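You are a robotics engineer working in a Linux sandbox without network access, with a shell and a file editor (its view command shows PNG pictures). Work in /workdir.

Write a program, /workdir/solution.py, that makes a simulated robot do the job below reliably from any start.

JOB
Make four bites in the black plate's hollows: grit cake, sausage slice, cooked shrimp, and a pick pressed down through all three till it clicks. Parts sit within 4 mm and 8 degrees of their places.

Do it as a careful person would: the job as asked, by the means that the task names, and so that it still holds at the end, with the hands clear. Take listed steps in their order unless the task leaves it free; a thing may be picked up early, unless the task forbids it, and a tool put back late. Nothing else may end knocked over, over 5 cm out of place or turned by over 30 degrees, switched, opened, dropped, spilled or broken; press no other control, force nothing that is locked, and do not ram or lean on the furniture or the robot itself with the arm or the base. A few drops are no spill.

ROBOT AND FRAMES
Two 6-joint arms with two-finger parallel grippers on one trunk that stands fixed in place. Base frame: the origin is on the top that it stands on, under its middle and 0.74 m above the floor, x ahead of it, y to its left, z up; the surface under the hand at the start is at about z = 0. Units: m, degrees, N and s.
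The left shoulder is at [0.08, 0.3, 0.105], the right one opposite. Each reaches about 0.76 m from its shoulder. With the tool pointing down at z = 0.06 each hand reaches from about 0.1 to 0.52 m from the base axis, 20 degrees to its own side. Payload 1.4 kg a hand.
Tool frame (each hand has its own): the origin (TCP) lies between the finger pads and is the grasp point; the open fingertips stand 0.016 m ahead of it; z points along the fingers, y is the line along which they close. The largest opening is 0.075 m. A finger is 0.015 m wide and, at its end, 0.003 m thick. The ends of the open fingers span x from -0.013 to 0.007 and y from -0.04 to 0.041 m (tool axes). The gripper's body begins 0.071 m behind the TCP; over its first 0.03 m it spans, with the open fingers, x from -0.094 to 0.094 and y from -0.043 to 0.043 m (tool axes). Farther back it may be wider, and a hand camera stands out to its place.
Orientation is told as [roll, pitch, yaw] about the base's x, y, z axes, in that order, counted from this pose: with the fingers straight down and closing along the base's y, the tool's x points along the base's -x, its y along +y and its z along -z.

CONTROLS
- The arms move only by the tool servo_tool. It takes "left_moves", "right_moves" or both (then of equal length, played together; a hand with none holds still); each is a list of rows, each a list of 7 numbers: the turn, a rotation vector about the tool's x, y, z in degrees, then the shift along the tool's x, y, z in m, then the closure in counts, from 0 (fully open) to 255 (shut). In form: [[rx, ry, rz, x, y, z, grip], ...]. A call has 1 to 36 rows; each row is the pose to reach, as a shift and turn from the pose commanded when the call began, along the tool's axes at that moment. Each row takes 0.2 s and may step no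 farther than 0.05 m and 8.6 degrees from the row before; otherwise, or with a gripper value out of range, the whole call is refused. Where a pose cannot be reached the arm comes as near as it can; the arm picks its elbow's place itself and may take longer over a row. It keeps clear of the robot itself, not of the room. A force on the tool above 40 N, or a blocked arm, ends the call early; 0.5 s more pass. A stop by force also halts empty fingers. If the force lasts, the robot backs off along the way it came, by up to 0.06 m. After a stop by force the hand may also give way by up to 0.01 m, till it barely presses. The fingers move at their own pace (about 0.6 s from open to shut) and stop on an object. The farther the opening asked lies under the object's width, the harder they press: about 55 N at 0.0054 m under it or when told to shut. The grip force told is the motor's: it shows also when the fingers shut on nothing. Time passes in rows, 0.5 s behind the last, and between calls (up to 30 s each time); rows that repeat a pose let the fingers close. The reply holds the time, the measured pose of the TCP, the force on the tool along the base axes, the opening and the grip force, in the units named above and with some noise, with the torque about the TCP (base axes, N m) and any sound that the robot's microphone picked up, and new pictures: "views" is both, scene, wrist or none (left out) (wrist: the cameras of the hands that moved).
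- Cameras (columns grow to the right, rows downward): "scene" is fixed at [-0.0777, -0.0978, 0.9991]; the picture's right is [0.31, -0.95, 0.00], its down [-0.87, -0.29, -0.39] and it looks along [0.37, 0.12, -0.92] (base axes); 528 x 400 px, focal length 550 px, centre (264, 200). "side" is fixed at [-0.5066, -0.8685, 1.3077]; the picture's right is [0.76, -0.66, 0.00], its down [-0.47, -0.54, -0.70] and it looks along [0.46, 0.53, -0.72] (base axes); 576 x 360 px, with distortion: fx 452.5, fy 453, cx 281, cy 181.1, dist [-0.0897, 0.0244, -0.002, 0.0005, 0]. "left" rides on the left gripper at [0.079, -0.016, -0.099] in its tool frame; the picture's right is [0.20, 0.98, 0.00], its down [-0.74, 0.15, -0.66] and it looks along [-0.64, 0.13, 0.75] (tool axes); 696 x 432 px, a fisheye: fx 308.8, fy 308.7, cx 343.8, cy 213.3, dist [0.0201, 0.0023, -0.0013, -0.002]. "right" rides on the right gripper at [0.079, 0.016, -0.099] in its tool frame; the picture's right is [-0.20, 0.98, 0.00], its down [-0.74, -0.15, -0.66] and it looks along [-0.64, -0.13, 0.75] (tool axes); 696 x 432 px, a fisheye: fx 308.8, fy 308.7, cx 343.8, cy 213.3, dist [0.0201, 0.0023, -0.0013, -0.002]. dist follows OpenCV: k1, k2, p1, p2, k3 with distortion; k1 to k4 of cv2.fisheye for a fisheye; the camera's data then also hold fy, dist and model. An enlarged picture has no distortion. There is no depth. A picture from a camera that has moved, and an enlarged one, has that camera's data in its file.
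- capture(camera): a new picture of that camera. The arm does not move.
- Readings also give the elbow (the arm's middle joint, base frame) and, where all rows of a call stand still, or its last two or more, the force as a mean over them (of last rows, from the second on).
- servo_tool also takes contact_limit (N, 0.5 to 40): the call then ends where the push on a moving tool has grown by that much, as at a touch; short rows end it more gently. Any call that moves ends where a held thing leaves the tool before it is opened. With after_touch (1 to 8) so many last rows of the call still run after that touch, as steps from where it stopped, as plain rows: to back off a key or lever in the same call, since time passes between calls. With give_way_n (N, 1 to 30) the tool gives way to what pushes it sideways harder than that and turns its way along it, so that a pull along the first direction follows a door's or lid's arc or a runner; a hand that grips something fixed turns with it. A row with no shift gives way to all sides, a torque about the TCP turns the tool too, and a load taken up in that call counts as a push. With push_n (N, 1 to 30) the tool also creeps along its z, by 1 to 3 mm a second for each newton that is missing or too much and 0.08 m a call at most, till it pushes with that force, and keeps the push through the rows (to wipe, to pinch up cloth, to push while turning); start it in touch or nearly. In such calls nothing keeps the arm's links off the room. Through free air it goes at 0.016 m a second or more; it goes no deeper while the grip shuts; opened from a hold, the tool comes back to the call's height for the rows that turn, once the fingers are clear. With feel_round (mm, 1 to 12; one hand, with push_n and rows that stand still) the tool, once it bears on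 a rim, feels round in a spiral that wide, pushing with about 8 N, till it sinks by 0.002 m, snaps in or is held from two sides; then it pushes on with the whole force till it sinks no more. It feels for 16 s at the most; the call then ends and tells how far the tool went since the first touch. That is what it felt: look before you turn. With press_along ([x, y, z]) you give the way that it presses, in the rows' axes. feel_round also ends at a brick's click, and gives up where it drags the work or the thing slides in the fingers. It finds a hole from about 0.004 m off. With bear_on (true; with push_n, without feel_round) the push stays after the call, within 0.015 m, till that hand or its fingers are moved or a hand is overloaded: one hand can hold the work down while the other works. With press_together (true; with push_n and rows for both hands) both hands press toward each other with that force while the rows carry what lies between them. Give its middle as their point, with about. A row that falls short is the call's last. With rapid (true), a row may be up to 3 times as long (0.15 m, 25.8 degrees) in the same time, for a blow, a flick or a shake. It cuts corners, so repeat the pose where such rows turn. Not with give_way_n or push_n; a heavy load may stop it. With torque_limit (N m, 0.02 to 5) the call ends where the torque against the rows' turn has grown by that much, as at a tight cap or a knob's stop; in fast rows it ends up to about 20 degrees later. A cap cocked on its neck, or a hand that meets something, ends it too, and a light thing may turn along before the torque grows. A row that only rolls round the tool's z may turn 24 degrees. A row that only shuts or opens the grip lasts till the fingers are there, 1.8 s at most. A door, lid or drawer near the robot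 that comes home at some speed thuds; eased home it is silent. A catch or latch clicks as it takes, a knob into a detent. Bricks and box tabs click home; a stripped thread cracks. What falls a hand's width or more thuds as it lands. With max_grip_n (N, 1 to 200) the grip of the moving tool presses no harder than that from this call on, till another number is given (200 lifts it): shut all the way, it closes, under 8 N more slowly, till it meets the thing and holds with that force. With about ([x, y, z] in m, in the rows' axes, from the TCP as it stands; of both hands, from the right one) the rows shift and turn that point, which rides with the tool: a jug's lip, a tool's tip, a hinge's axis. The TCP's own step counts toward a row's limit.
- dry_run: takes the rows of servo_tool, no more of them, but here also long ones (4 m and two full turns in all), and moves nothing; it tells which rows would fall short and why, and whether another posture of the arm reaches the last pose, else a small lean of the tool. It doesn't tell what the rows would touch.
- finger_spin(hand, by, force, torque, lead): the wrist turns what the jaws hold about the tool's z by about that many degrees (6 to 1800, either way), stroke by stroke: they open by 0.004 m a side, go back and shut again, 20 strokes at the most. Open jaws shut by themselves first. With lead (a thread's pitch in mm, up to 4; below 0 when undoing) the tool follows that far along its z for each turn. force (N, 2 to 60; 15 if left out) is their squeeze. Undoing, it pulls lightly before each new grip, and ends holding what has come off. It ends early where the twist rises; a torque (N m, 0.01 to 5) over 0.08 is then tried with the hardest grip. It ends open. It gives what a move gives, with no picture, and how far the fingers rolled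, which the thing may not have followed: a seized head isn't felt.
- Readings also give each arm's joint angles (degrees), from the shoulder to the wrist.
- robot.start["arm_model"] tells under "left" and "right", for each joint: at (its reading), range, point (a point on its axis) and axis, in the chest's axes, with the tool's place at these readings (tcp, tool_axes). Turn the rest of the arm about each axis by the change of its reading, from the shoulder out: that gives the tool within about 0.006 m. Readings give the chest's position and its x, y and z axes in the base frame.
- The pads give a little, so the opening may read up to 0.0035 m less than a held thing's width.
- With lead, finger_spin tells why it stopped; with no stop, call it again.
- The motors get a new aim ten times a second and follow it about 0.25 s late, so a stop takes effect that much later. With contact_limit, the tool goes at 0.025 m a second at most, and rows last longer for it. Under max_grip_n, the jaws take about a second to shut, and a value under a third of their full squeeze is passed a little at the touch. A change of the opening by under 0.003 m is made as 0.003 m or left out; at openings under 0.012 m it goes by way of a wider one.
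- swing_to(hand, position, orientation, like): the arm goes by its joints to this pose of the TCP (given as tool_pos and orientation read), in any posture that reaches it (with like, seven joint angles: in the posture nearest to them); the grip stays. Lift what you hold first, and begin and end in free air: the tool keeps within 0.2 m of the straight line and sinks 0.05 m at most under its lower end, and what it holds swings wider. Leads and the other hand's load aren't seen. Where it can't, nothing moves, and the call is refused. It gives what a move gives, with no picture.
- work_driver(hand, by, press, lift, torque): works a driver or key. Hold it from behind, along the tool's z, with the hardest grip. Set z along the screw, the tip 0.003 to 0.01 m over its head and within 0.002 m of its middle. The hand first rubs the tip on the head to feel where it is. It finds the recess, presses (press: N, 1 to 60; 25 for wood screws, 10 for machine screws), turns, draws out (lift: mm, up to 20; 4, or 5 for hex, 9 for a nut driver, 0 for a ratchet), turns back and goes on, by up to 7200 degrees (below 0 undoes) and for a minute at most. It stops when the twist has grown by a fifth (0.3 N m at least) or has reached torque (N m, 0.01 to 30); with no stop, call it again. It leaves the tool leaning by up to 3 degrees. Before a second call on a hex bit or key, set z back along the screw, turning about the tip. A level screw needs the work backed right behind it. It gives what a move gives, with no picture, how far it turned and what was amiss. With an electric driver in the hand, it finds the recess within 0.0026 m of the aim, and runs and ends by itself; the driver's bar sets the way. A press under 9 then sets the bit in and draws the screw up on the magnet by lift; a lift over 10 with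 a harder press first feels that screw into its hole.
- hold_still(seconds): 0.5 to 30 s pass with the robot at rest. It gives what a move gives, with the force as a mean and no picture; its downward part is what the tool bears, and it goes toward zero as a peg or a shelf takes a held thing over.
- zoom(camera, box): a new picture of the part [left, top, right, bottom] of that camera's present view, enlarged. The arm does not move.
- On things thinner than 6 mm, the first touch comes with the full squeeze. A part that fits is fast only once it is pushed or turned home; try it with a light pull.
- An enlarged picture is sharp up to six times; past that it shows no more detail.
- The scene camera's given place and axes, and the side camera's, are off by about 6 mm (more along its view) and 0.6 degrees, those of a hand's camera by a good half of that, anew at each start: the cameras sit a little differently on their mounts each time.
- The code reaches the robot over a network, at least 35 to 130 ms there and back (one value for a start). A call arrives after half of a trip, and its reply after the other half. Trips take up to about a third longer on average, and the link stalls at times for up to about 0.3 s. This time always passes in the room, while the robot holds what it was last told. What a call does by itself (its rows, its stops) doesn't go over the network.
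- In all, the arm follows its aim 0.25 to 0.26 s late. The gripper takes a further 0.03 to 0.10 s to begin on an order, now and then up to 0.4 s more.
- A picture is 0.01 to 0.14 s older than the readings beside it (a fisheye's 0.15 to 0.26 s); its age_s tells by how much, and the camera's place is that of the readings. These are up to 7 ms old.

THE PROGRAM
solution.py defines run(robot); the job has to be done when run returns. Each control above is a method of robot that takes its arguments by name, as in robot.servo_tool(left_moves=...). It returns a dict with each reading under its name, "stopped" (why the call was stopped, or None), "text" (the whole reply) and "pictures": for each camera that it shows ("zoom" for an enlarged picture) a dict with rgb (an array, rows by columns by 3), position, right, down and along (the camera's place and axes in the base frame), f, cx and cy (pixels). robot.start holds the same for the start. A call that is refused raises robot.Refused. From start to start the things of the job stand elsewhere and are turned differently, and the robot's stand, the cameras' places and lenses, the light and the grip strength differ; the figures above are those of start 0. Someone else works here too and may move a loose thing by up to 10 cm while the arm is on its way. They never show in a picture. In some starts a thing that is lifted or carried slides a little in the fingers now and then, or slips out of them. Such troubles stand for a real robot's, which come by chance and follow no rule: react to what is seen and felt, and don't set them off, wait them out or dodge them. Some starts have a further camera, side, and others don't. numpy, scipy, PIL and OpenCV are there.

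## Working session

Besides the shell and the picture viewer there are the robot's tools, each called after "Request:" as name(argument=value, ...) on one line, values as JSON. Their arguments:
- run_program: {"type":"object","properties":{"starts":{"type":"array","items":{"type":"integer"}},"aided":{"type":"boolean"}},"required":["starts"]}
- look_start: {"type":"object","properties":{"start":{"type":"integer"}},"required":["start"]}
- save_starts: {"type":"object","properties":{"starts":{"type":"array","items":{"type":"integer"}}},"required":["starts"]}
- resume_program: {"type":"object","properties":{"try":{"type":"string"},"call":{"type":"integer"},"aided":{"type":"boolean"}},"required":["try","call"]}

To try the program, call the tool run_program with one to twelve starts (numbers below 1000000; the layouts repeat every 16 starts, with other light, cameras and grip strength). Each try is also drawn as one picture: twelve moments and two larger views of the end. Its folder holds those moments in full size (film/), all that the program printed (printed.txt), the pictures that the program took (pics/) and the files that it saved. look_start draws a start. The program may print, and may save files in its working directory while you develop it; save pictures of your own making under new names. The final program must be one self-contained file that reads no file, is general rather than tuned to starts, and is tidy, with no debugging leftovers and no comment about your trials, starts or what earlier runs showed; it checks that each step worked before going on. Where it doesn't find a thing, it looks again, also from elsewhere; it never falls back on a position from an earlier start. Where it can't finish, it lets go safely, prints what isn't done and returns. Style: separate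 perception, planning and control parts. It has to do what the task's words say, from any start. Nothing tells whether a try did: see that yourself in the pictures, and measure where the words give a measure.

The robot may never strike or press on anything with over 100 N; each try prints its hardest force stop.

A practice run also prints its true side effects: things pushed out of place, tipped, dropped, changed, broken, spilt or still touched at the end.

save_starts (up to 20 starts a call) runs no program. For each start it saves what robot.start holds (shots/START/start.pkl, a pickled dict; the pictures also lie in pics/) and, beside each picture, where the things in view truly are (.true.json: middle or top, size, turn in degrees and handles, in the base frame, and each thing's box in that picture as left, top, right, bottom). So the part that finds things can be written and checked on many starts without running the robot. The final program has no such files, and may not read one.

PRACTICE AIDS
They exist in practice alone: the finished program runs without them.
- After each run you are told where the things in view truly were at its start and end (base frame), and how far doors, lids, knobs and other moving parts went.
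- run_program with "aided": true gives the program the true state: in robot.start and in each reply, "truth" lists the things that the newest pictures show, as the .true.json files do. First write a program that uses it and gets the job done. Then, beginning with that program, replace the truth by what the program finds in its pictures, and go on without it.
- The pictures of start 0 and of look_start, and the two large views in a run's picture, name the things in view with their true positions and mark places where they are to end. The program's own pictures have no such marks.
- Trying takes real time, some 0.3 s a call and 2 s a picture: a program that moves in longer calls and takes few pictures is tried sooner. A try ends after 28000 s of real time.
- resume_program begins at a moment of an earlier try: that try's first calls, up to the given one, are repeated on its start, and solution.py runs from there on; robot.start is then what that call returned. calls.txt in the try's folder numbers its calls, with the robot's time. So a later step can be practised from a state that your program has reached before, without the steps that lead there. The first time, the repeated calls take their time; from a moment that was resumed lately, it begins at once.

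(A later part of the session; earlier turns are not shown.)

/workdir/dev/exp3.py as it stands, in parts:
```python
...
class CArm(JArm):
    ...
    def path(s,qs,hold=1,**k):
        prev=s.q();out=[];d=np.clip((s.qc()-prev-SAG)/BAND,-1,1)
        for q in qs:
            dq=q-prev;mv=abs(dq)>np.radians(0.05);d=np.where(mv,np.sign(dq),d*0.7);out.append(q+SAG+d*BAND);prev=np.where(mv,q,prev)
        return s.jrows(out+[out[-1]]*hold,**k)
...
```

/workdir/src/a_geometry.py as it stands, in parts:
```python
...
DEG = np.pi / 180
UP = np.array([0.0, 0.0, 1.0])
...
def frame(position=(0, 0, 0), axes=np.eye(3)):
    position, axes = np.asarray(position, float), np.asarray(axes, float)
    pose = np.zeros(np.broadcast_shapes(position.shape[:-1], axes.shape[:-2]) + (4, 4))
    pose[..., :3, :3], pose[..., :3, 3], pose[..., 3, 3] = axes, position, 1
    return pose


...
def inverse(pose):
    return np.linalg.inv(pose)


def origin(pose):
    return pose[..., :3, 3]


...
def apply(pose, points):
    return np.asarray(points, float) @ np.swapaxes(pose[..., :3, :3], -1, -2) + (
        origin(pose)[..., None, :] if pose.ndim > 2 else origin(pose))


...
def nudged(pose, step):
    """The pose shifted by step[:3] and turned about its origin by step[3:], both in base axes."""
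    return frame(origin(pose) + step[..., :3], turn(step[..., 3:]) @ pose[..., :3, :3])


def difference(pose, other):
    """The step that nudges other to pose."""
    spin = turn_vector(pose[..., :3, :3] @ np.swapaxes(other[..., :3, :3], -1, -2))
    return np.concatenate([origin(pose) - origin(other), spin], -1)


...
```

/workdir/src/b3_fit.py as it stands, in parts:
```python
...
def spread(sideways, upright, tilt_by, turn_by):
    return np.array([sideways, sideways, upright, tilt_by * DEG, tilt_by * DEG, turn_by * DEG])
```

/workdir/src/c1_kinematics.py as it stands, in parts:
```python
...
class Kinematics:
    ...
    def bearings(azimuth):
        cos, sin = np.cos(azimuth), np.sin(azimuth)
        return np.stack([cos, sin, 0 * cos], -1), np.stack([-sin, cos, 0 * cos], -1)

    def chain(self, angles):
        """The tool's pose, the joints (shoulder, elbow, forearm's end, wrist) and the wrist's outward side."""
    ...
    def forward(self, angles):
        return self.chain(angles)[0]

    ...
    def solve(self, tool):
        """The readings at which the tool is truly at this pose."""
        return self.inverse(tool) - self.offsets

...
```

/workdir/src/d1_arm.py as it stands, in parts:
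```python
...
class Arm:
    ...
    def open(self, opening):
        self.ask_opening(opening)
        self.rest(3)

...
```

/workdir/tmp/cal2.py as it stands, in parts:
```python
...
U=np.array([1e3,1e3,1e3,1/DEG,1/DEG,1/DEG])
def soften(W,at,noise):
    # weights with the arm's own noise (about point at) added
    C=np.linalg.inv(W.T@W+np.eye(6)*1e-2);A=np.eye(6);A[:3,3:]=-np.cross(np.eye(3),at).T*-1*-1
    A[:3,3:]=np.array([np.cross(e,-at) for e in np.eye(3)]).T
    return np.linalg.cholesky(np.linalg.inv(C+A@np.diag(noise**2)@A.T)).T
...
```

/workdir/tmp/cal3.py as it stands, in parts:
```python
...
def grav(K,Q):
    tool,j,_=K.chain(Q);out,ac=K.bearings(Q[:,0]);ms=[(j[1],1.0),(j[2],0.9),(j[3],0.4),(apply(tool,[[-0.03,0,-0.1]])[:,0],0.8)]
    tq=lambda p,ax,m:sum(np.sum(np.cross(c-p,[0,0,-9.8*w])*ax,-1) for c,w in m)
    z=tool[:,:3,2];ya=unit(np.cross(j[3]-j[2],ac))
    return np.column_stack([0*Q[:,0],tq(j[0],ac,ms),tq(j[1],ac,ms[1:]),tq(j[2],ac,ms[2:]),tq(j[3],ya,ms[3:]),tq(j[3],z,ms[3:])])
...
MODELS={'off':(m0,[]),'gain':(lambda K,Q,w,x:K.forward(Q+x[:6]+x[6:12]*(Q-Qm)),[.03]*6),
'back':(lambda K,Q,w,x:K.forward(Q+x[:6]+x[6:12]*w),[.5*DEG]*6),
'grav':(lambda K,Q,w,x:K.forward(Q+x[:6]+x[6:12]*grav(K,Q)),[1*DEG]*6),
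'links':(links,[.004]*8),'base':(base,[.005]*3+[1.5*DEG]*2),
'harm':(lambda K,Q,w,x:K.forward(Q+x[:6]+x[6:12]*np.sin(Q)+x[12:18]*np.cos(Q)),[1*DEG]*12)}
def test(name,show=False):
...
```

```bash
cd /workdir; cat > tmp/t2.py <<'E'
import sys; sys.path.insert(0,"/workdir/tmp")
from cal3 import *
def B(K,x): b=frame(K.base);return nudged(b,np.r_[x[6:11],0])@inverse(b)
sb=[.0079]*3+[2*DEG]*2
def lk(K,Q,w,x):
    K=copy.copy(K);K.links=K.links+x[11:14];K.shoulder=K.shoulder+np.r_[x[14],0];K.hand=K.hand+x[15:18];return B(K,x)@K.forward(Q+x[:6])
MODELS.update({'b':(base,sb),'b+gain':(lambda K,Q,w,x:B(K,x)@K.forward(Q+x[:6]+x[11:17]*(Q-Qm)),sb+[.01]*6),
'b+back':(lambda K,Q,w,x:B(K,x)@K.forward(Q+x[:6]+x[11:17]*w),sb+[.5*DEG]*6),
'b+grav':(lambda K,Q,w,x:B(K,x)@K.forward(Q+x[:6]+x[11:17]*grav(K,Q)),sb+[.5*DEG]*6),'b+links':(lk,sb+[.003]*7)})
for n in sys.argv[1:]: test(n,True)
E
python tmp/t2.py b b+back > tmp/o1.txt & python tmp/t2.py b+grav b+gain b+links > tmp/o2.txt; wait; cat tmp/o1.txt; head -18 tmp/o2.txt; grep '^b' tmp/o2.txt
```

```text
   start0l [ 0.   0.9 -0.4 -2.3 -0.3 -1.1] [-9.33 -1.23 -2.58 -0.29 -1.19]
   start0r [-0.8  0.4  0.9 -0.   1.1 -0.4] [ 2.33  0.84  0.22 -0.11 -1.03]
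   start1l [-0.3  1.8 -0.1  3.1  1.2  2.1] [14.94 -0.66 -4.37 -0.56 -1.67]
   start1r [ 0.   0.7 -0.4 -0.  -0.3 -0.5] [ 0.64 -0.79 -5.77 -0.2  -1.52]
   start7l [ 0.3  0.9 -0.3  0.5 -1.3 -0.5] [ 3.32  1.74 -2.75 -0.31 -0.97]
   start7r [-0.3  0.2  0.4 -0.3  0.6 -2.7] [-0.42 -2.15 -1.35 -0.4  -0.94]
   start12l [-0.6  1.2  0.3  4.4  1.5 -3.2] [21.96 -2.   -4.34 -0.04 -1.19]
   start12r [ 0.  -0.4 -0.4  0.1 -0.1  0.2] [-1.56  0.37 -4.4  -0.48 -0.76]
   start15l [-1.   1.  -0.1 -1.3  2.3 -2.5] [-3.64 -2.45 -1.04 -0.26 -1.08]
   start15r [-0.6  1.6  0.3  1.1  0.4  4.2] [ 2.89  2.69  1.08  0.39 -0.98]
   start2l [-0.2  0.8  0.4  2.   1.7 -0.6] [11.7  -3.65 -4.63 -0.12 -1.43]
   start2r [ 0.2  1.2  0.  -1.2 -0.6 -0.1] [-0.67  1.83 -4.6   0.21 -1.88]
   start4l [-0.3  1.4 -0.3 -0.9  0.1  5.9] [-1.3   3.21 -2.92 -0.31 -1.5 ]
   start4r [-0.1  1.3 -0.4 -0.4  0.2  3.6] [-1.62  2.81 -3.85  0.01 -1.62]
b 4.46 [4.7 4.1 4.5 4.7 4.8 4.4 6.1 2.9 3.7 2.8 5.5 5.2 4.9 4.3]
     plat [ 0.2  -0.09 -0.32 -0.03 -0.07 -0.03] [0.85 0.66 0.59 0.21 0.23 0.18] [1.65 1.63 1.44 0.45 0.6  0.29]
     grit [-0.38  0.18  0.74 -0.52 -0.67 -0.06] [0.97 0.76 1.01 0.8  0.8  0.72] [2.   1.67 2.2  1.54 1.26 1.95]
     saus [-0.36  0.19  1.29 -0.44 -0.51 -0.25] [1.15 1.31 1.59 0.78 0.66 0.71] [1.99 2.31 2.87 1.43 1.08 2.44]
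   start0l [ 0.1  0.9 -0.8 -2.  -0.2 -1.1] [-9.62 -1.07 -4.27 -0.32 -1.17 -0.16 -0.01 -0.   -0.06 -0.09 -0.06]
   start0r [-0.5  0.5 -0.2  0.9  1.2 -0.6] [ 3.6  -1.32 -3.15 -0.26 -0.99 -0.16  0.03  0.   -0.13 -0.12 -0.05]
   start1l [-0.3  1.9 -0.5  3.4  1.3  2. ] [15.   -0.61 -5.44 -0.62 -1.66 -0.15 -0.02 -0.   -0.09 -0.17 -0.01]
   start1r [-0.   0.9 -0.3 -0.3 -0.3 -0.5] [ 0.45 -0.75 -4.75 -0.08 -1.59 -0.12 -0.01 -0.04 -0.15 -0.09 -0.01]
   start7l [ 0.3  1.2 -0.3  0.4 -1.3 -0.5] [ 3.12  1.61 -2.02 -0.38 -1.12 -0.15 -0.07 -0.04 -0.06 -0.19 -0.03]
   start7r [-0.3  0.5 -0.  -0.2  0.7 -2.9] [-0.74 -3.18 -2.03 -0.4  -1.09 -0.16  0.    0.03 -0.08 -0.09 -0.06]
   start12l [-0.5  1.3 -0.3  4.9  1.5 -3.1] [21.64 -1.98 -6.19 -0.08 -1.28 -0.17  0.    0.03 -0.1  -0.16 -0.06]
   start12r [ 0.1 -0.1 -0.9  0.2 -0.2  0.2] [-2.83 -1.18 -5.17 -0.46 -0.58 -0.14 -0.03 -0.03 -0.11 -0.08 -0.01]
   start15l [-0.9  1.1 -0.3 -1.1  2.3 -2.4] [-3.49 -2.55 -1.3  -0.28 -1.2  -0.09 -0.08 -0.08 -0.1  -0.16 -0.07]
   start15r [-0.5  0.8 -0.1  1.4  0.5  4.2] [ 2.52  0.17 -0.06 -0.47 -0.73 -0.17 -0.03 -0.03 -0.04 -0.06 -0.03]
   start2l [-0.2  0.9 -0.1  2.5  1.7 -0.7] [11.7  -3.57 -6.04 -0.16 -1.54 -0.15 -0.05 -0.01 -0.14 -0.14 -0.07]
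   start2r [ 0.4  0.7 -0.3 -1.1 -0.9 -0.6] [-2.89  0.2  -4.08 -0.44 -1.56 -0.17  0.03  0.02 -0.09 -0.07 -0.04]
   start4l [-0.2  1.5 -0.4 -1.   0.2  5.9] [-2.2   4.16 -2.65 -0.28 -1.46 -0.15  0.01  0.03 -0.01 -0.17 -0.03]
   start4r [-0.1  1.4 -0.6 -0.4  0.1  3.5] [-2.32  2.8  -3.67 -0.03 -1.65 -0.18 -0.03 -0.01 -0.07 -0.16 -0.12]
b+back 2.78 [3.5 2.4 3.  3.3 3.6 2.9 4.2 1.3 2.4 0.6 3.9 2.3 2.7 2.8]
     plat [ 0.15 -0.03 -0.26 -0.02 -0.09 -0.02] [0.41 0.46 0.42 0.18 0.2  0.07] [0.87 1.18 1.3  0.36 0.54 0.15]
     grit [-0.44  0.19  0.75 -0.51 -0.76 -0.16] [0.91 0.61 1.02 0.82 0.89 0.76] [1.57 1.11 1.88 1.58 1.29 1.95]
     saus [-0.24  0.08  1.32 -0.38 -0.6  -0.26] [0.83 0.99 1.78 0.81 0.78 0.84] [1.46 1.73 2.9  1.53 1.13 2.3 ]
   start0l [-0.   0.6  0.8 -2.4 -0.2 -1. ] [-9.21 -1.21 -2.43 -0.29 -1.17  0.    0.02 -0.23  0.74  0.76 -0.03]
   start0r [-0.8 -0.4  0.8  0.4  1.1 -0.5] [ 2.96  1.66 -2.81 -0.06 -1.   -0.    0.07 -0.03  0.79  0.56 -0.18]
   start1l [-0.3  1.6  0.5  2.9  1.3  1.9] [14.73 -0.72 -3.99 -0.52 -1.6  -0.    0.01 -0.1   0.68  0.48 -0.04]
   start1r [ 0.1  0.2  1.3 -0.5 -0.3 -0.5] [ 1.17  0.27 -4.14 -0.08 -1.58  0.    0.05 -0.22  0.92  0.92 -0.11]
   start7l [ 0.3  0.7  0.2  0.4 -1.2 -0.5] [ 3.25  1.53 -2.21 -0.29 -1.04  0.    0.01 -0.08  0.76  1.   -0.07]
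   start7r [-0.3 -0.6  1.1 -0.4  0.5 -2.9] [-0.1  -2.14 -3.6  -0.37 -0.88 -0.    0.05 -0.14  0.98  0.26 -0.15]
   start12l [-0.5  0.8 -0.3  4.6  1.5 -3.2] [22.15 -2.35 -5.15 -0.07 -1.31  0.    0.03  0.08  0.59  1.13 -0.02]
   start12r [-0.  -1.5  0.3 -0.5 -0.2  0.3] [-1.92  1.7  -2.9  -0.51 -0.49 -0.    0.08  0.02  0.54  0.41 -0.14]
   start15l [-1.   0.7 -0.8 -1.4  2.3 -2.5] [-3.38 -2.35 -0.37 -0.29 -1.18 -0.    0.03  0.15  0.23  1.04 -0.04]
   start15r [-0.6 -0.7  0.4  1.4  0.2  4.3] [ 2.71  4.3  -1.14 -0.34 -0.45 -0.    0.08  0.04  0.37 -0.1  -0.1 ]
   start2l [-0.2  0.1  0.2  2.   1.8 -0.6] [11.87 -4.06 -4.38 -0.13 -1.38  0.    0.05  0.05  0.78  0.95 -0.1 ]
   start2r [ 0.2  1.1 -0.  -1.3 -0.7 -0.1] [-1.29  3.05 -5.35  0.48 -1.93  0.    0.02  0.04  0.27  0.29 -0.14]
   start4l [-0.2  0.6  0.4 -1.2  0.2  5.8] [-1.57  2.75 -3.34 -0.21 -1.39  0.    0.04 -0.07  0.48  0.14 -0.11]
   start4r [-0.2  0.8 -0.3 -0.9  0.2  3.5] [-1.51  3.24 -1.76  0.01 -1.57  0.    0.05  0.09  0.49  1.14 -0.15]
b+grav 3.59 [4.1 2.7 3.9 3.5 3.8 3.2 4.7 2.  3.  2.2 3.9 5.1 4.7 3.4]
     plat [ 0.1  -0.01 -0.21 -0.03 -0.1  -0.03] [0.74 0.6  0.44 0.15 0.21 0.16] [1.38 1.18 1.23 0.32 0.51 0.29]
     grit [-0.2   0.13  0.83 -0.47 -0.72 -0.08] [0.89 0.74 1.07 0.78 0.93 0.66] [1.61 1.28 2.26 1.49 1.3  1.91]
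     saus [-0.42  0.19  1.05 -0.42 -0.58 -0.24] [0.84 0.98 1.51 0.82 0.8  0.69] [2.23 2.16 2.74 1.5  1.2  2.39]
b+grav 3.59 [4.1 2.7 3.9 3.5 3.8 3.2 4.7 2.  3.  2.2 3.9 5.1 4.7 3.4]
b+gain 3.47 [3.8 2.6 4.  3.5 3.7 3.2 4.9 2.1 2.9 1.8 4.  4.6 4.3 3.1]
b+links 3.61 [4.  2.9 3.9 3.4 3.9 3.1 5.  2.1 3.1 2.  4.2 4.7 4.7 3.5]
```

```bash
cd /workdir; cat > tmp/cal4.py <<'E'
import sys; sys.path.insert(0,"/workdir/tmp")
from cal3 import *
def lever(K,Q,cx=-0.03):
    tool,j,ow=K.chain(Q);out,ac=K.bearings(Q[:,0]);c=apply(tool,[[cx,0,-0.1]])[:,0]
    t=lambda p,ax:np.sum(np.cross(c-p,-UP)*ax,-1)
    return np.column_stack([0*Q[:,0],t(j[0],ac),t(j[1],ac),t(j[2],ac),t(j[3],ow),t(j[3],tool[:,:3,2])])
def model(K,Q,w,x,g):
    K=copy.copy(K);K.links=K.links+g[12:15];K.shoulder=K.shoulder+np.r_[g[15],0];K.hand=K.hand+g[16:19]
    b=frame(K.base);Lv=lever(K,Q)
    return nudged(b,np.r_[x[6:11],0])@inverse(b)@K.forward(Q+x[:6]+g[:6]*w+g[6:12]*Lv+g[19:25]*(Q-Qm)+g[25:31]*np.tanh(Lv/0.01))
sig=np.r_[np.array([1,1.5,1,2.5,2,3.5])*DEG,.01,.003,.005,.5*DEG,1.5*DEG]
G=np.r_[[.3*DEG]*6,[10*DEG]*6,[.003]*7,[.01]*6,[.3*DEG]*6,.03,.03,.01]
def resid(K,M,O,Ws,x,g,ret=False):
    Q=np.array([o['q'] for o in O]);w=np.array([o['way'] for o in O]);rel=np.array([o['rel'] for o in O]);T=np.array([o['true'] for o in O]);tag=np.array([o['tag'][:4] for o in O])
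    for t,s,hh in(('grit',g[31],.02),('saus',g[32],.01),('plat',g[33],.012)):
        m=tag==t;rel[m,:3,3]+=s*apply(rel[m],[[0,0,hh]])[:,0]
    T[tag=='plat']=nudged(T[tag=='plat'],np.r_[x[17:19],0,0,0,x[19]])
    A=model(K,Q,w,x,g)@nudged(np.eye(4),x[11:17])@M@rel
    if ret: at=inverse(T)@frame([o['p'] for o in O]);return tag,difference(A@at,T@at)*U
    r=np.einsum('nij,nj->ni',Ws,difference(A,T));k=np.linalg.norm(r,axis=1,keepdims=True)+1e-9
    return np.r_[(r*np.sqrt(np.log1p((k/4)**2))*4/k).ravel(),x/np.r_[sig,[.0003]*3,[.3*DEG]*3,.0003,.0003,.3*DEG]]
WS=[np.array([soften(o['W'],o['p']-origin(o['true']),spread(*((.0003,.0003,.08,.08) if o['tag']=='plate' else(.0005,.0003,3,3)))) for o in O]) for n,K,M,O in D]
def fit(use):
    X=np.zeros((len(D),20));g=np.zeros(len(G));use=np.array(use,int)
    for it in range(12):
        A=np.diag(1/G[use]**2);b=-g[use]/G[use]**2;keep=[];c=0
        for (n,K,M,O),Ws,x in zip(D,WS,X):
            r=resid(K,M,O,Ws,x,g);c+=r@r/2/len(O)/len(D)
            Jx=np.array([resid(K,M,O,Ws,x+1e-6*e,g)-r for e in np.eye(20)]).T/1e-6;Jg=np.array([resid(K,M,O,Ws,x,g+1e-6*e)-r for e in np.eye(len(G))[use]]).T/1e-6
            P=np.linalg.pinv(Jx);J2=Jg-Jx@P@Jg;A+=J2.T@J2;b-=J2.T@r;keep.append((P,Jg,r))
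        dg=np.linalg.solve(A,b);g[use]+=dg
        for x,(P,Jg,r) in zip(X,keep): x-=P@(r+Jg@dg)
    print('cost %.2f'%c,'back',(g[:6]/DEG).round(2),'sag',(g[6:12]/DEG).round(1),'links',(g[12:19]*1e3).round(1),'gain',g[19:25].round(3),'side',(g[25:31]/DEG).round(2),'scale',g[31:].round(3))
    R=[resid(K,M,O,Ws,x,g,True) for (n,K,M,O),Ws,x in zip(D,WS,X)];tag=np.concatenate([r[0] for r in R]);e=np.vstack([r[1] for r in R])
    for t in('plat','grit','saus'):print('    ',t,np.percentile(abs(e[tag==t]),68,axis=0).round(2),np.percentile(abs(e[tag==t]),95,axis=0).round(2))
    print('   mean',(X.mean(0)[:11]*np.r_[[1/DEG]*6,U[:5]]).round(2),'std',(X.std(0)[:11]*np.r_[[1/DEG]*6,U[:5]]).round(2));return X,g
if __name__=='__main__':
  R=lambda a,b:list(range(a,b));S=R(31,34)
  for use in ([R(0,6)+S,R(0,12)+S,R(0,12)+R(25,31)+S],[R(0,19)+S,R(0,34)])[int(sys.argv[1])]: fit(use)
E
OMP_NUM_THREADS=1 python tmp/cal4.py 0 > tmp/o1.txt & OMP_NUM_THREADS=1 python tmp/cal4.py 1 > tmp/o2.txt; wait; cat tmp/o1.txt tmp/o2.txt
```

```text
cost 70.85 back [ 2.34  0.08  0.43  2.16  2.08 -0.16] sag [0. 0. 0. 0. 0. 0.] links [0. 0. 0. 0. 0. 0. 0.] gain [0. 0. 0. 0. 0. 0.] side [0. 0. 0. 0. 0. 0.] scale [-0.123 -0.012  0.045]
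     plat [107.45 120.11 116.77  19.83  17.85  11.93] [217.6  236.09 214.34  36.76  26.45  35.79]
     grit [ 90.29  78.99 120.15  16.42  21.67  10.28] [244.37 184.08 156.02  32.15  28.35  35.22]
     saus [ 94.25  78.09 113.81  17.69  19.05  10.18] [244.34 199.24 190.64  36.56  29.    39.39]
   mean [ 0.18  1.37 -0.55 -2.51  3.78 -1.34 20.71 -2.35  0.33  0.63  0.42] std [ 3.12  8.31  4.63 18.68 10.22 17.2  44.48  6.89 27.85  0.71  5.23]
cost 73.27 back [ 0.11 -0.86  0.91  1.61  0.91  0.03] sag [  0.    9.8 -16.5 -74.2   7.1   1.7] links [0. 0. 0. 0. 0. 0. 0.] gain [0. 0. 0. 0. 0. 0.] side [0. 0. 0. 0. 0. 0.] scale [0.126 0.069 0.084]
     plat [133.31 139.77 124.88  23.48  17.49  17.07] [243.11 238.71 220.8   34.84  26.77  34.81]
     grit [130.12 121.47 125.44  20.74  22.19   8.94] [276.57 206.69 171.27  28.52  27.88  35.79]
     saus [136.68  97.55  99.07  21.82  20.07  11.08] [282.34 209.9  202.82  35.19  28.78  38.49]
   mean [ 0.75  1.25  0.42 -4.25  4.32 -3.86 13.53 -2.08 -4.96  0.79  1.34] std [ 3.56  9.13  4.2  20.17 10.25 18.2  57.82  7.38 26.6   0.8   5.42]
cost 72.64 back [-0.12 -0.84  1.05  1.08  0.79 -0.  ] sag [  0.    6.  -13.1 -77.9 -16.1   1.7] links [0. 0. 0. 0. 0. 0. 0.] gain [0. 0. 0. 0. 0. 0.] side [ 0.    0.81  0.63 -2.1  -1.02  0.14] scale [0.137 0.081 0.081]
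     plat [123.4  150.08 117.77  25.27  17.46  17.39] [243.76 237.2  231.78  34.94  27.49  35.58]
     grit [127.35 118.02 129.79  19.33  20.99   8.58] [270.25 201.49 178.9   29.35  27.03  35.71]
     saus [137.96 102.34  93.85  22.51  18.24  10.92] [280.88 207.17 211.37  36.81  29.57  39.14]
   mean [ 0.79  1.44  0.5  -4.24  4.02 -3.87 15.77 -1.88 -5.21  0.76  1.31] std [ 3.57  9.1   4.29 20.32 10.16 18.5  57.24  7.77 26.74  0.81  5.29]
cost 73.82 back [ 1.05  0.38  0.58  0.87  1.07 -0.28] sag [  0.  -25.6  24.7 -48.   -5.3  -0.1] links [-4.8 20.6 12.  35.6  6.   3.5 15.8] gain [0. 0. 0. 0. 0. 0.] side [0. 0. 0. 0. 0. 0.] scale [-0.161 -0.048  0.025]
     plat [ 94.43 140.14  95.57  23.75  16.06  16.8 ] [169.98 245.68 188.43  35.25  23.62  36.49]
     grit [125.81  94.78  85.61  19.93  18.96   9.1 ] [210.84 206.51 147.69  29.29  29.88  35.72]
     saus [101.32 111.14  75.67  22.79  17.33  11.27] [244.45 202.04 165.55  33.85  31.49  37.97]
   mean [ 0.04  1.    0.31 -1.69  2.33 -2.28  6.21 -1.78 -3.86  0.61  0.52] std [ 3.13  7.07  3.98 17.86  8.92 18.91 40.01  7.83 23.26  0.61  4.12]
cost 73.53 back [ 0.21  0.71 -0.66  1.47  1.31 -0.2 ] sag [  0.  -12.7   7.  -59.4  -9.5  -0.3] links [-9.9 16.9  9.9 29.4  8.1 13.4 18.7] gain [ 0.017 -0.03   0.065  0.052  0.044  0.002] side [ 0.    0.51  0.41 -2.05 -0.67 -0.03] scale [-0.138 -0.062  0.013]
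     plat [114.11 166.79  95.42  25.61  17.26  16.62] [201.35 266.77 185.76  37.64  27.03  33.98]
     grit [151.43 117.43  71.43  21.17  21.56   9.68] [255.18 194.23 142.9   33.29  32.44  33.63]
     saus [127.67 128.45  62.38  27.57  17.53  12.1 ] [268.82 230.35 157.63  41.18  34.44  35.17]
   mean [ 0.16  0.9   0.33 -0.96  2.47 -2.13 11.16 -1.63 -3.06  0.54  0.25] std [ 3.    6.45  4.28 18.85  8.45 17.58 44.6   8.24 20.94  0.61  3.92]
```

```bash
cd /workdir; python - <<'E'
s=open('tmp/cal4.py').read()
s=s.replace("(r*np.sqrt(np.log1p((k/4)**2))*4/k).ravel()","r.ravel()")
s=s.replace("            r=resid(K,M,O,Ws,x,g);c+=","            k=np.linalg.norm(resid(K,M,O,Ws,x,g)[:-20].reshape(-1,6),axis=1);Ws=Ws/np.sqrt(1+(k/4)**2*(it>1))[:,None,None]\n            r=resid(K,M,O,Ws,x,g);c+=").replace("range(12):","range(8):")
open('tmp/cal4.py','w').write(s)
E
OMP_NUM_THREADS=1 python tmp/cal4.py 0 > tmp/o1.txt & OMP_NUM_THREADS=1 python tmp/cal4.py 1 > tmp/o2.txt; wait; cat tmp/o1.txt tmp/o2.txt
```

```text
cost 1.92 back [-0.16 -0.02 -0.03 -0.08 -0.11 -0.04] sag [0. 0. 0. 0. 0. 0.] links [0. 0. 0. 0. 0. 0. 0.] gain [0. 0. 0. 0. 0. 0.] side [0. 0. 0. 0. 0. 0.] scale [ 0.014  0.016 -0.002]
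     plat [0.36 0.45 0.34 0.13 0.13 0.06] [0.8  1.05 0.74 0.3  0.35 0.12]
     grit [0.68 0.64 0.55 0.66 0.83 0.82] [1.4  1.14 0.93 1.25 1.2  1.82]
     saus [0.74 0.77 0.97 0.59 0.6  0.81] [1.57 1.45 1.56 1.31 0.99 2.24]
   mean [-0.13  0.89 -0.11  0.32  0.39  0.25  2.15 -0.5  -1.62 -0.04 -1.01] std [0.31 0.37 0.31 1.91 1.01 2.59 8.19 2.26 1.98 0.13 0.28]
cost 1.12 back [-0.16 -0.04 -0.01 -0.03 -0.07 -0.04] sag [ 0.   1.6 -0.6  6.3  9.5 -0.5] links [0. 0. 0. 0. 0. 0. 0.] gain [0. 0. 0. 0. 0. 0.] side [0. 0. 0. 0. 0. 0.] scale [ 0.017  0.018 -0.   ]
     plat [0.25 0.28 0.27 0.1  0.11 0.06] [0.65 0.57 0.67 0.2  0.24 0.12]
     grit [0.48 0.5  0.44 0.62 0.86 0.75] [0.96 0.95 0.75 1.18 1.43 1.8 ]
     saus [0.62 0.51 0.9  0.72 0.71 0.78] [1.13 1.38 1.36 1.41 1.12 2.21]
   mean [-0.11  0.1   0.41  0.04  0.42  0.24  2.59 -0.12 -0.98  0.09 -1.02] std [0.32 0.27 0.23 2.02 1.02 2.57 8.15 2.28 1.65 0.11 0.27]
cost 1.00 back [-0.16 -0.04 -0.02 -0.03 -0.07 -0.04] sag [ 0.   1.5 -0.7  3.3  6.2 -0.1] links [0. 0. 0. 0. 0. 0. 0.] gain [0. 0. 0. 0. 0. 0.] side [ 0.    0.06  0.27  0.12  0.06 -0.03] scale [ 0.017  0.018 -0.   ]
     plat [0.22 0.26 0.28 0.09 0.11 0.05] [0.48 0.5  0.65 0.19 0.24 0.12]
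     grit [0.39 0.41 0.43 0.59 0.89 0.76] [0.75 0.69 0.84 1.24 1.44 1.77]
     saus [0.6  0.44 0.88 0.7  0.74 0.78] [1.02 1.53 1.37 1.41 1.14 2.18]
   mean [-0.11  0.11  0.22 -0.02  0.42  0.23  2.63 -0.08 -0.63  0.08 -1.04] std [0.32 0.27 0.24 2.04 1.01 2.56 8.15 2.27 1.77 0.1  0.28]
cost 1.08 back [-0.15 -0.03 -0.01 -0.03 -0.07 -0.04] sag [ 0.   1.2 -0.6  4.7  8.8 -1.6] links [-0.1 -0.3 -1.2  0.   0.3 -0.1 -0.5] gain [0. 0. 0. 0. 0. 0.] side [0. 0. 0. 0. 0. 0.] scale [0.019 0.02  0.   ]
     plat [0.27 0.27 0.28 0.09 0.12 0.06] [0.6  0.53 0.65 0.21 0.25 0.12]
     grit [0.44 0.47 0.45 0.55 0.88 0.76] [0.95 0.94 0.83 1.2  1.38 1.78]
     saus [0.62 0.48 0.87 0.69 0.66 0.78] [1.17 1.4  1.36 1.37 1.09 2.19]
   mean [-0.1   0.29  0.36  0.03  0.42  0.22  2.67 -0.1  -1.94  0.07 -0.98] std [0.32 0.27 0.25 2.03 1.02 2.57 8.14 2.29 1.77 0.11 0.27]
cost 0.97 back [-0.16 -0.04 -0.01 -0.03 -0.07 -0.04] sag [ 0.   1.4 -0.9  2.5  3.6 -0.2] links [-0.3 -0.5 -0.6  0.4  0.1 -0.  -0.5] gain [-0.     0.     0.001  0.001 -0.003  0.   ] side [ 0.    0.09  0.28  0.12  0.05 -0.04] scale [0.018 0.019 0.   ]
     plat [0.22 0.25 0.29 0.08 0.11 0.06] [0.48 0.5  0.62 0.21 0.24 0.12]
     grit [0.38 0.4  0.44 0.57 0.89 0.74] [0.78 0.72 0.85 1.24 1.42 1.76]
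     saus [0.56 0.44 0.86 0.67 0.71 0.78] [1.07 1.51 1.35 1.38 1.13 2.17]
   mean [-0.1   0.16  0.22 -0.01  0.42  0.21  2.6  -0.06 -1.05  0.08 -1.02] std [0.32 0.26 0.25 2.05 1.01 2.56 8.14 2.28 1.87 0.1  0.28]
```

```bash
cd /workdir; cat > tmp/t2.py <<'E'
import sys; sys.path.insert(0,"/workdir/tmp")
from cal4 import *
R=lambda a,b:list(range(a,b))
dd=[];de=[]
for n,K,M,O in D:
    h='left' if n[-1]=='l' else 'right';Q=np.array([o['q'] for o in O]);Jn=np.array([o['l']['reply'][h+'_joint angles'] for o in O])[:,[0,1,3,4,5,6]]*DEG
    sg=np.sign([np.corrcoef(Q[:,i],Jn[:,i])[0,1] for i in range(6)]);off=(Q-sg*Jn).mean(0)
    for o,j in zip(O,Jn): o['qj']=sg*j+off;o['qc']=o['q'];o['qt']=o['l']['angles'];dd.append(o['qj']-o['q']);de.append(o['qt']-o['q'])
print(sg,off/DEG,'joint-cam',np.std(dd,0)/DEG,'tool-cam',np.mean(de,0)/DEG,np.std(de,0)/DEG)
w=np.vstack([[o['way'] for o in d[3]] for d in D]);print('corr way',(np.array(de)*w).mean(0)/DEG,(np.array(dd)*w).mean(0)/DEG)
for o in sum([d[3] for d in D],[]): o['q']=o[sys.argv[1]]
fit(R(0,12)+R(31,34))
E
OMP_NUM_THREADS=1 python tmp/t2.py qj > tmp/o1.txt & OMP_NUM_THREADS=1 python tmp/t2.py qt > tmp/o2.txt; wait; cat tmp/o1.txt tmp/o2.txt
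```

```text
[ 1.  1.  1.  1. -1. -1.] [ -0.197  -0.017 -13.872  13.865  90.013   0.197] joint-cam [0.061 0.099 0.151 0.107 0.071 0.063] tool-cam [ 0.05  -0.029  0.041 -0.017 -0.007 -0.056] [0.085 0.138 0.253 0.17  0.076 0.095]
corr way [ 0.003 -0.001 -0.009 -0.003 -0.004  0.007] [-0.006 -0.005 -0.019 -0.016 -0.007 -0.   ]
cost 1.45 back [-0.16 -0.04 -0.01 -0.03 -0.06 -0.04] sag [ 0.   1.7 -0.5  6.7 10.8  1.2] links [0. 0. 0. 0. 0. 0. 0.] gain [0. 0. 0. 0. 0. 0.] side [0. 0. 0. 0. 0. 0.] scale [ 0.017  0.018 -0.   ]
     plat [0.35 0.33 0.37 0.1  0.12 0.07] [0.75 0.67 0.66 0.21 0.27 0.13]
     grit [0.42 0.48 0.49 0.6  0.87 0.72] [0.89 0.8  0.76 1.19 1.41 1.93]
     saus [0.56 0.65 0.84 0.72 0.7  0.77] [1.03 1.39 1.33 1.26 1.11 2.19]
   mean [-0.05  0.03  0.5  -0.05  0.38  0.19  2.86 -0.15 -0.89  0.06 -1.05] std [0.33 0.21 0.39 2.06 1.04 2.63 8.18 2.51 1.68 0.11 0.29]
[ 1.  1.  1.  1. -1. -1.] [ -0.197  -0.017 -13.872  13.865  90.013   0.197] joint-cam [0.061 0.099 0.151 0.107 0.071 0.063] tool-cam [ 0.05  -0.029  0.041 -0.017 -0.007 -0.056] [0.085 0.138 0.253 0.17  0.076 0.095]
corr way [ 0.003 -0.001 -0.009 -0.003 -0.004  0.007] [-0.006 -0.005 -0.019 -0.016 -0.007 -0.   ]
cost 1.16 back [-0.15 -0.04 -0.01 -0.03 -0.07 -0.04] sag [ 0.   1.7 -0.8  6.9 10.3  0.4] links [0. 0. 0. 0. 0. 0. 0.] gain [0. 0. 0. 0. 0. 0.] side [0. 0. 0. 0. 0. 0.] scale [ 0.016  0.018 -0.001]
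     plat [0.27 0.29 0.27 0.1  0.11 0.07] [0.61 0.61 0.57 0.22 0.25 0.14]
     grit [0.44 0.4  0.5  0.59 0.84 0.77] [0.89 0.82 0.82 1.15 1.37 1.89]
     saus [0.63 0.57 0.74 0.73 0.71 0.77] [1.02 1.38 1.5  1.37 1.14 2.24]
   mean [-0.11  0.09  0.45  0.04  0.42  0.23  2.87 -0.17 -1.09  0.06 -1.06] std [0.33 0.25 0.28 1.98 1.03 2.6  8.15 2.5  1.68 0.09 0.26]
```

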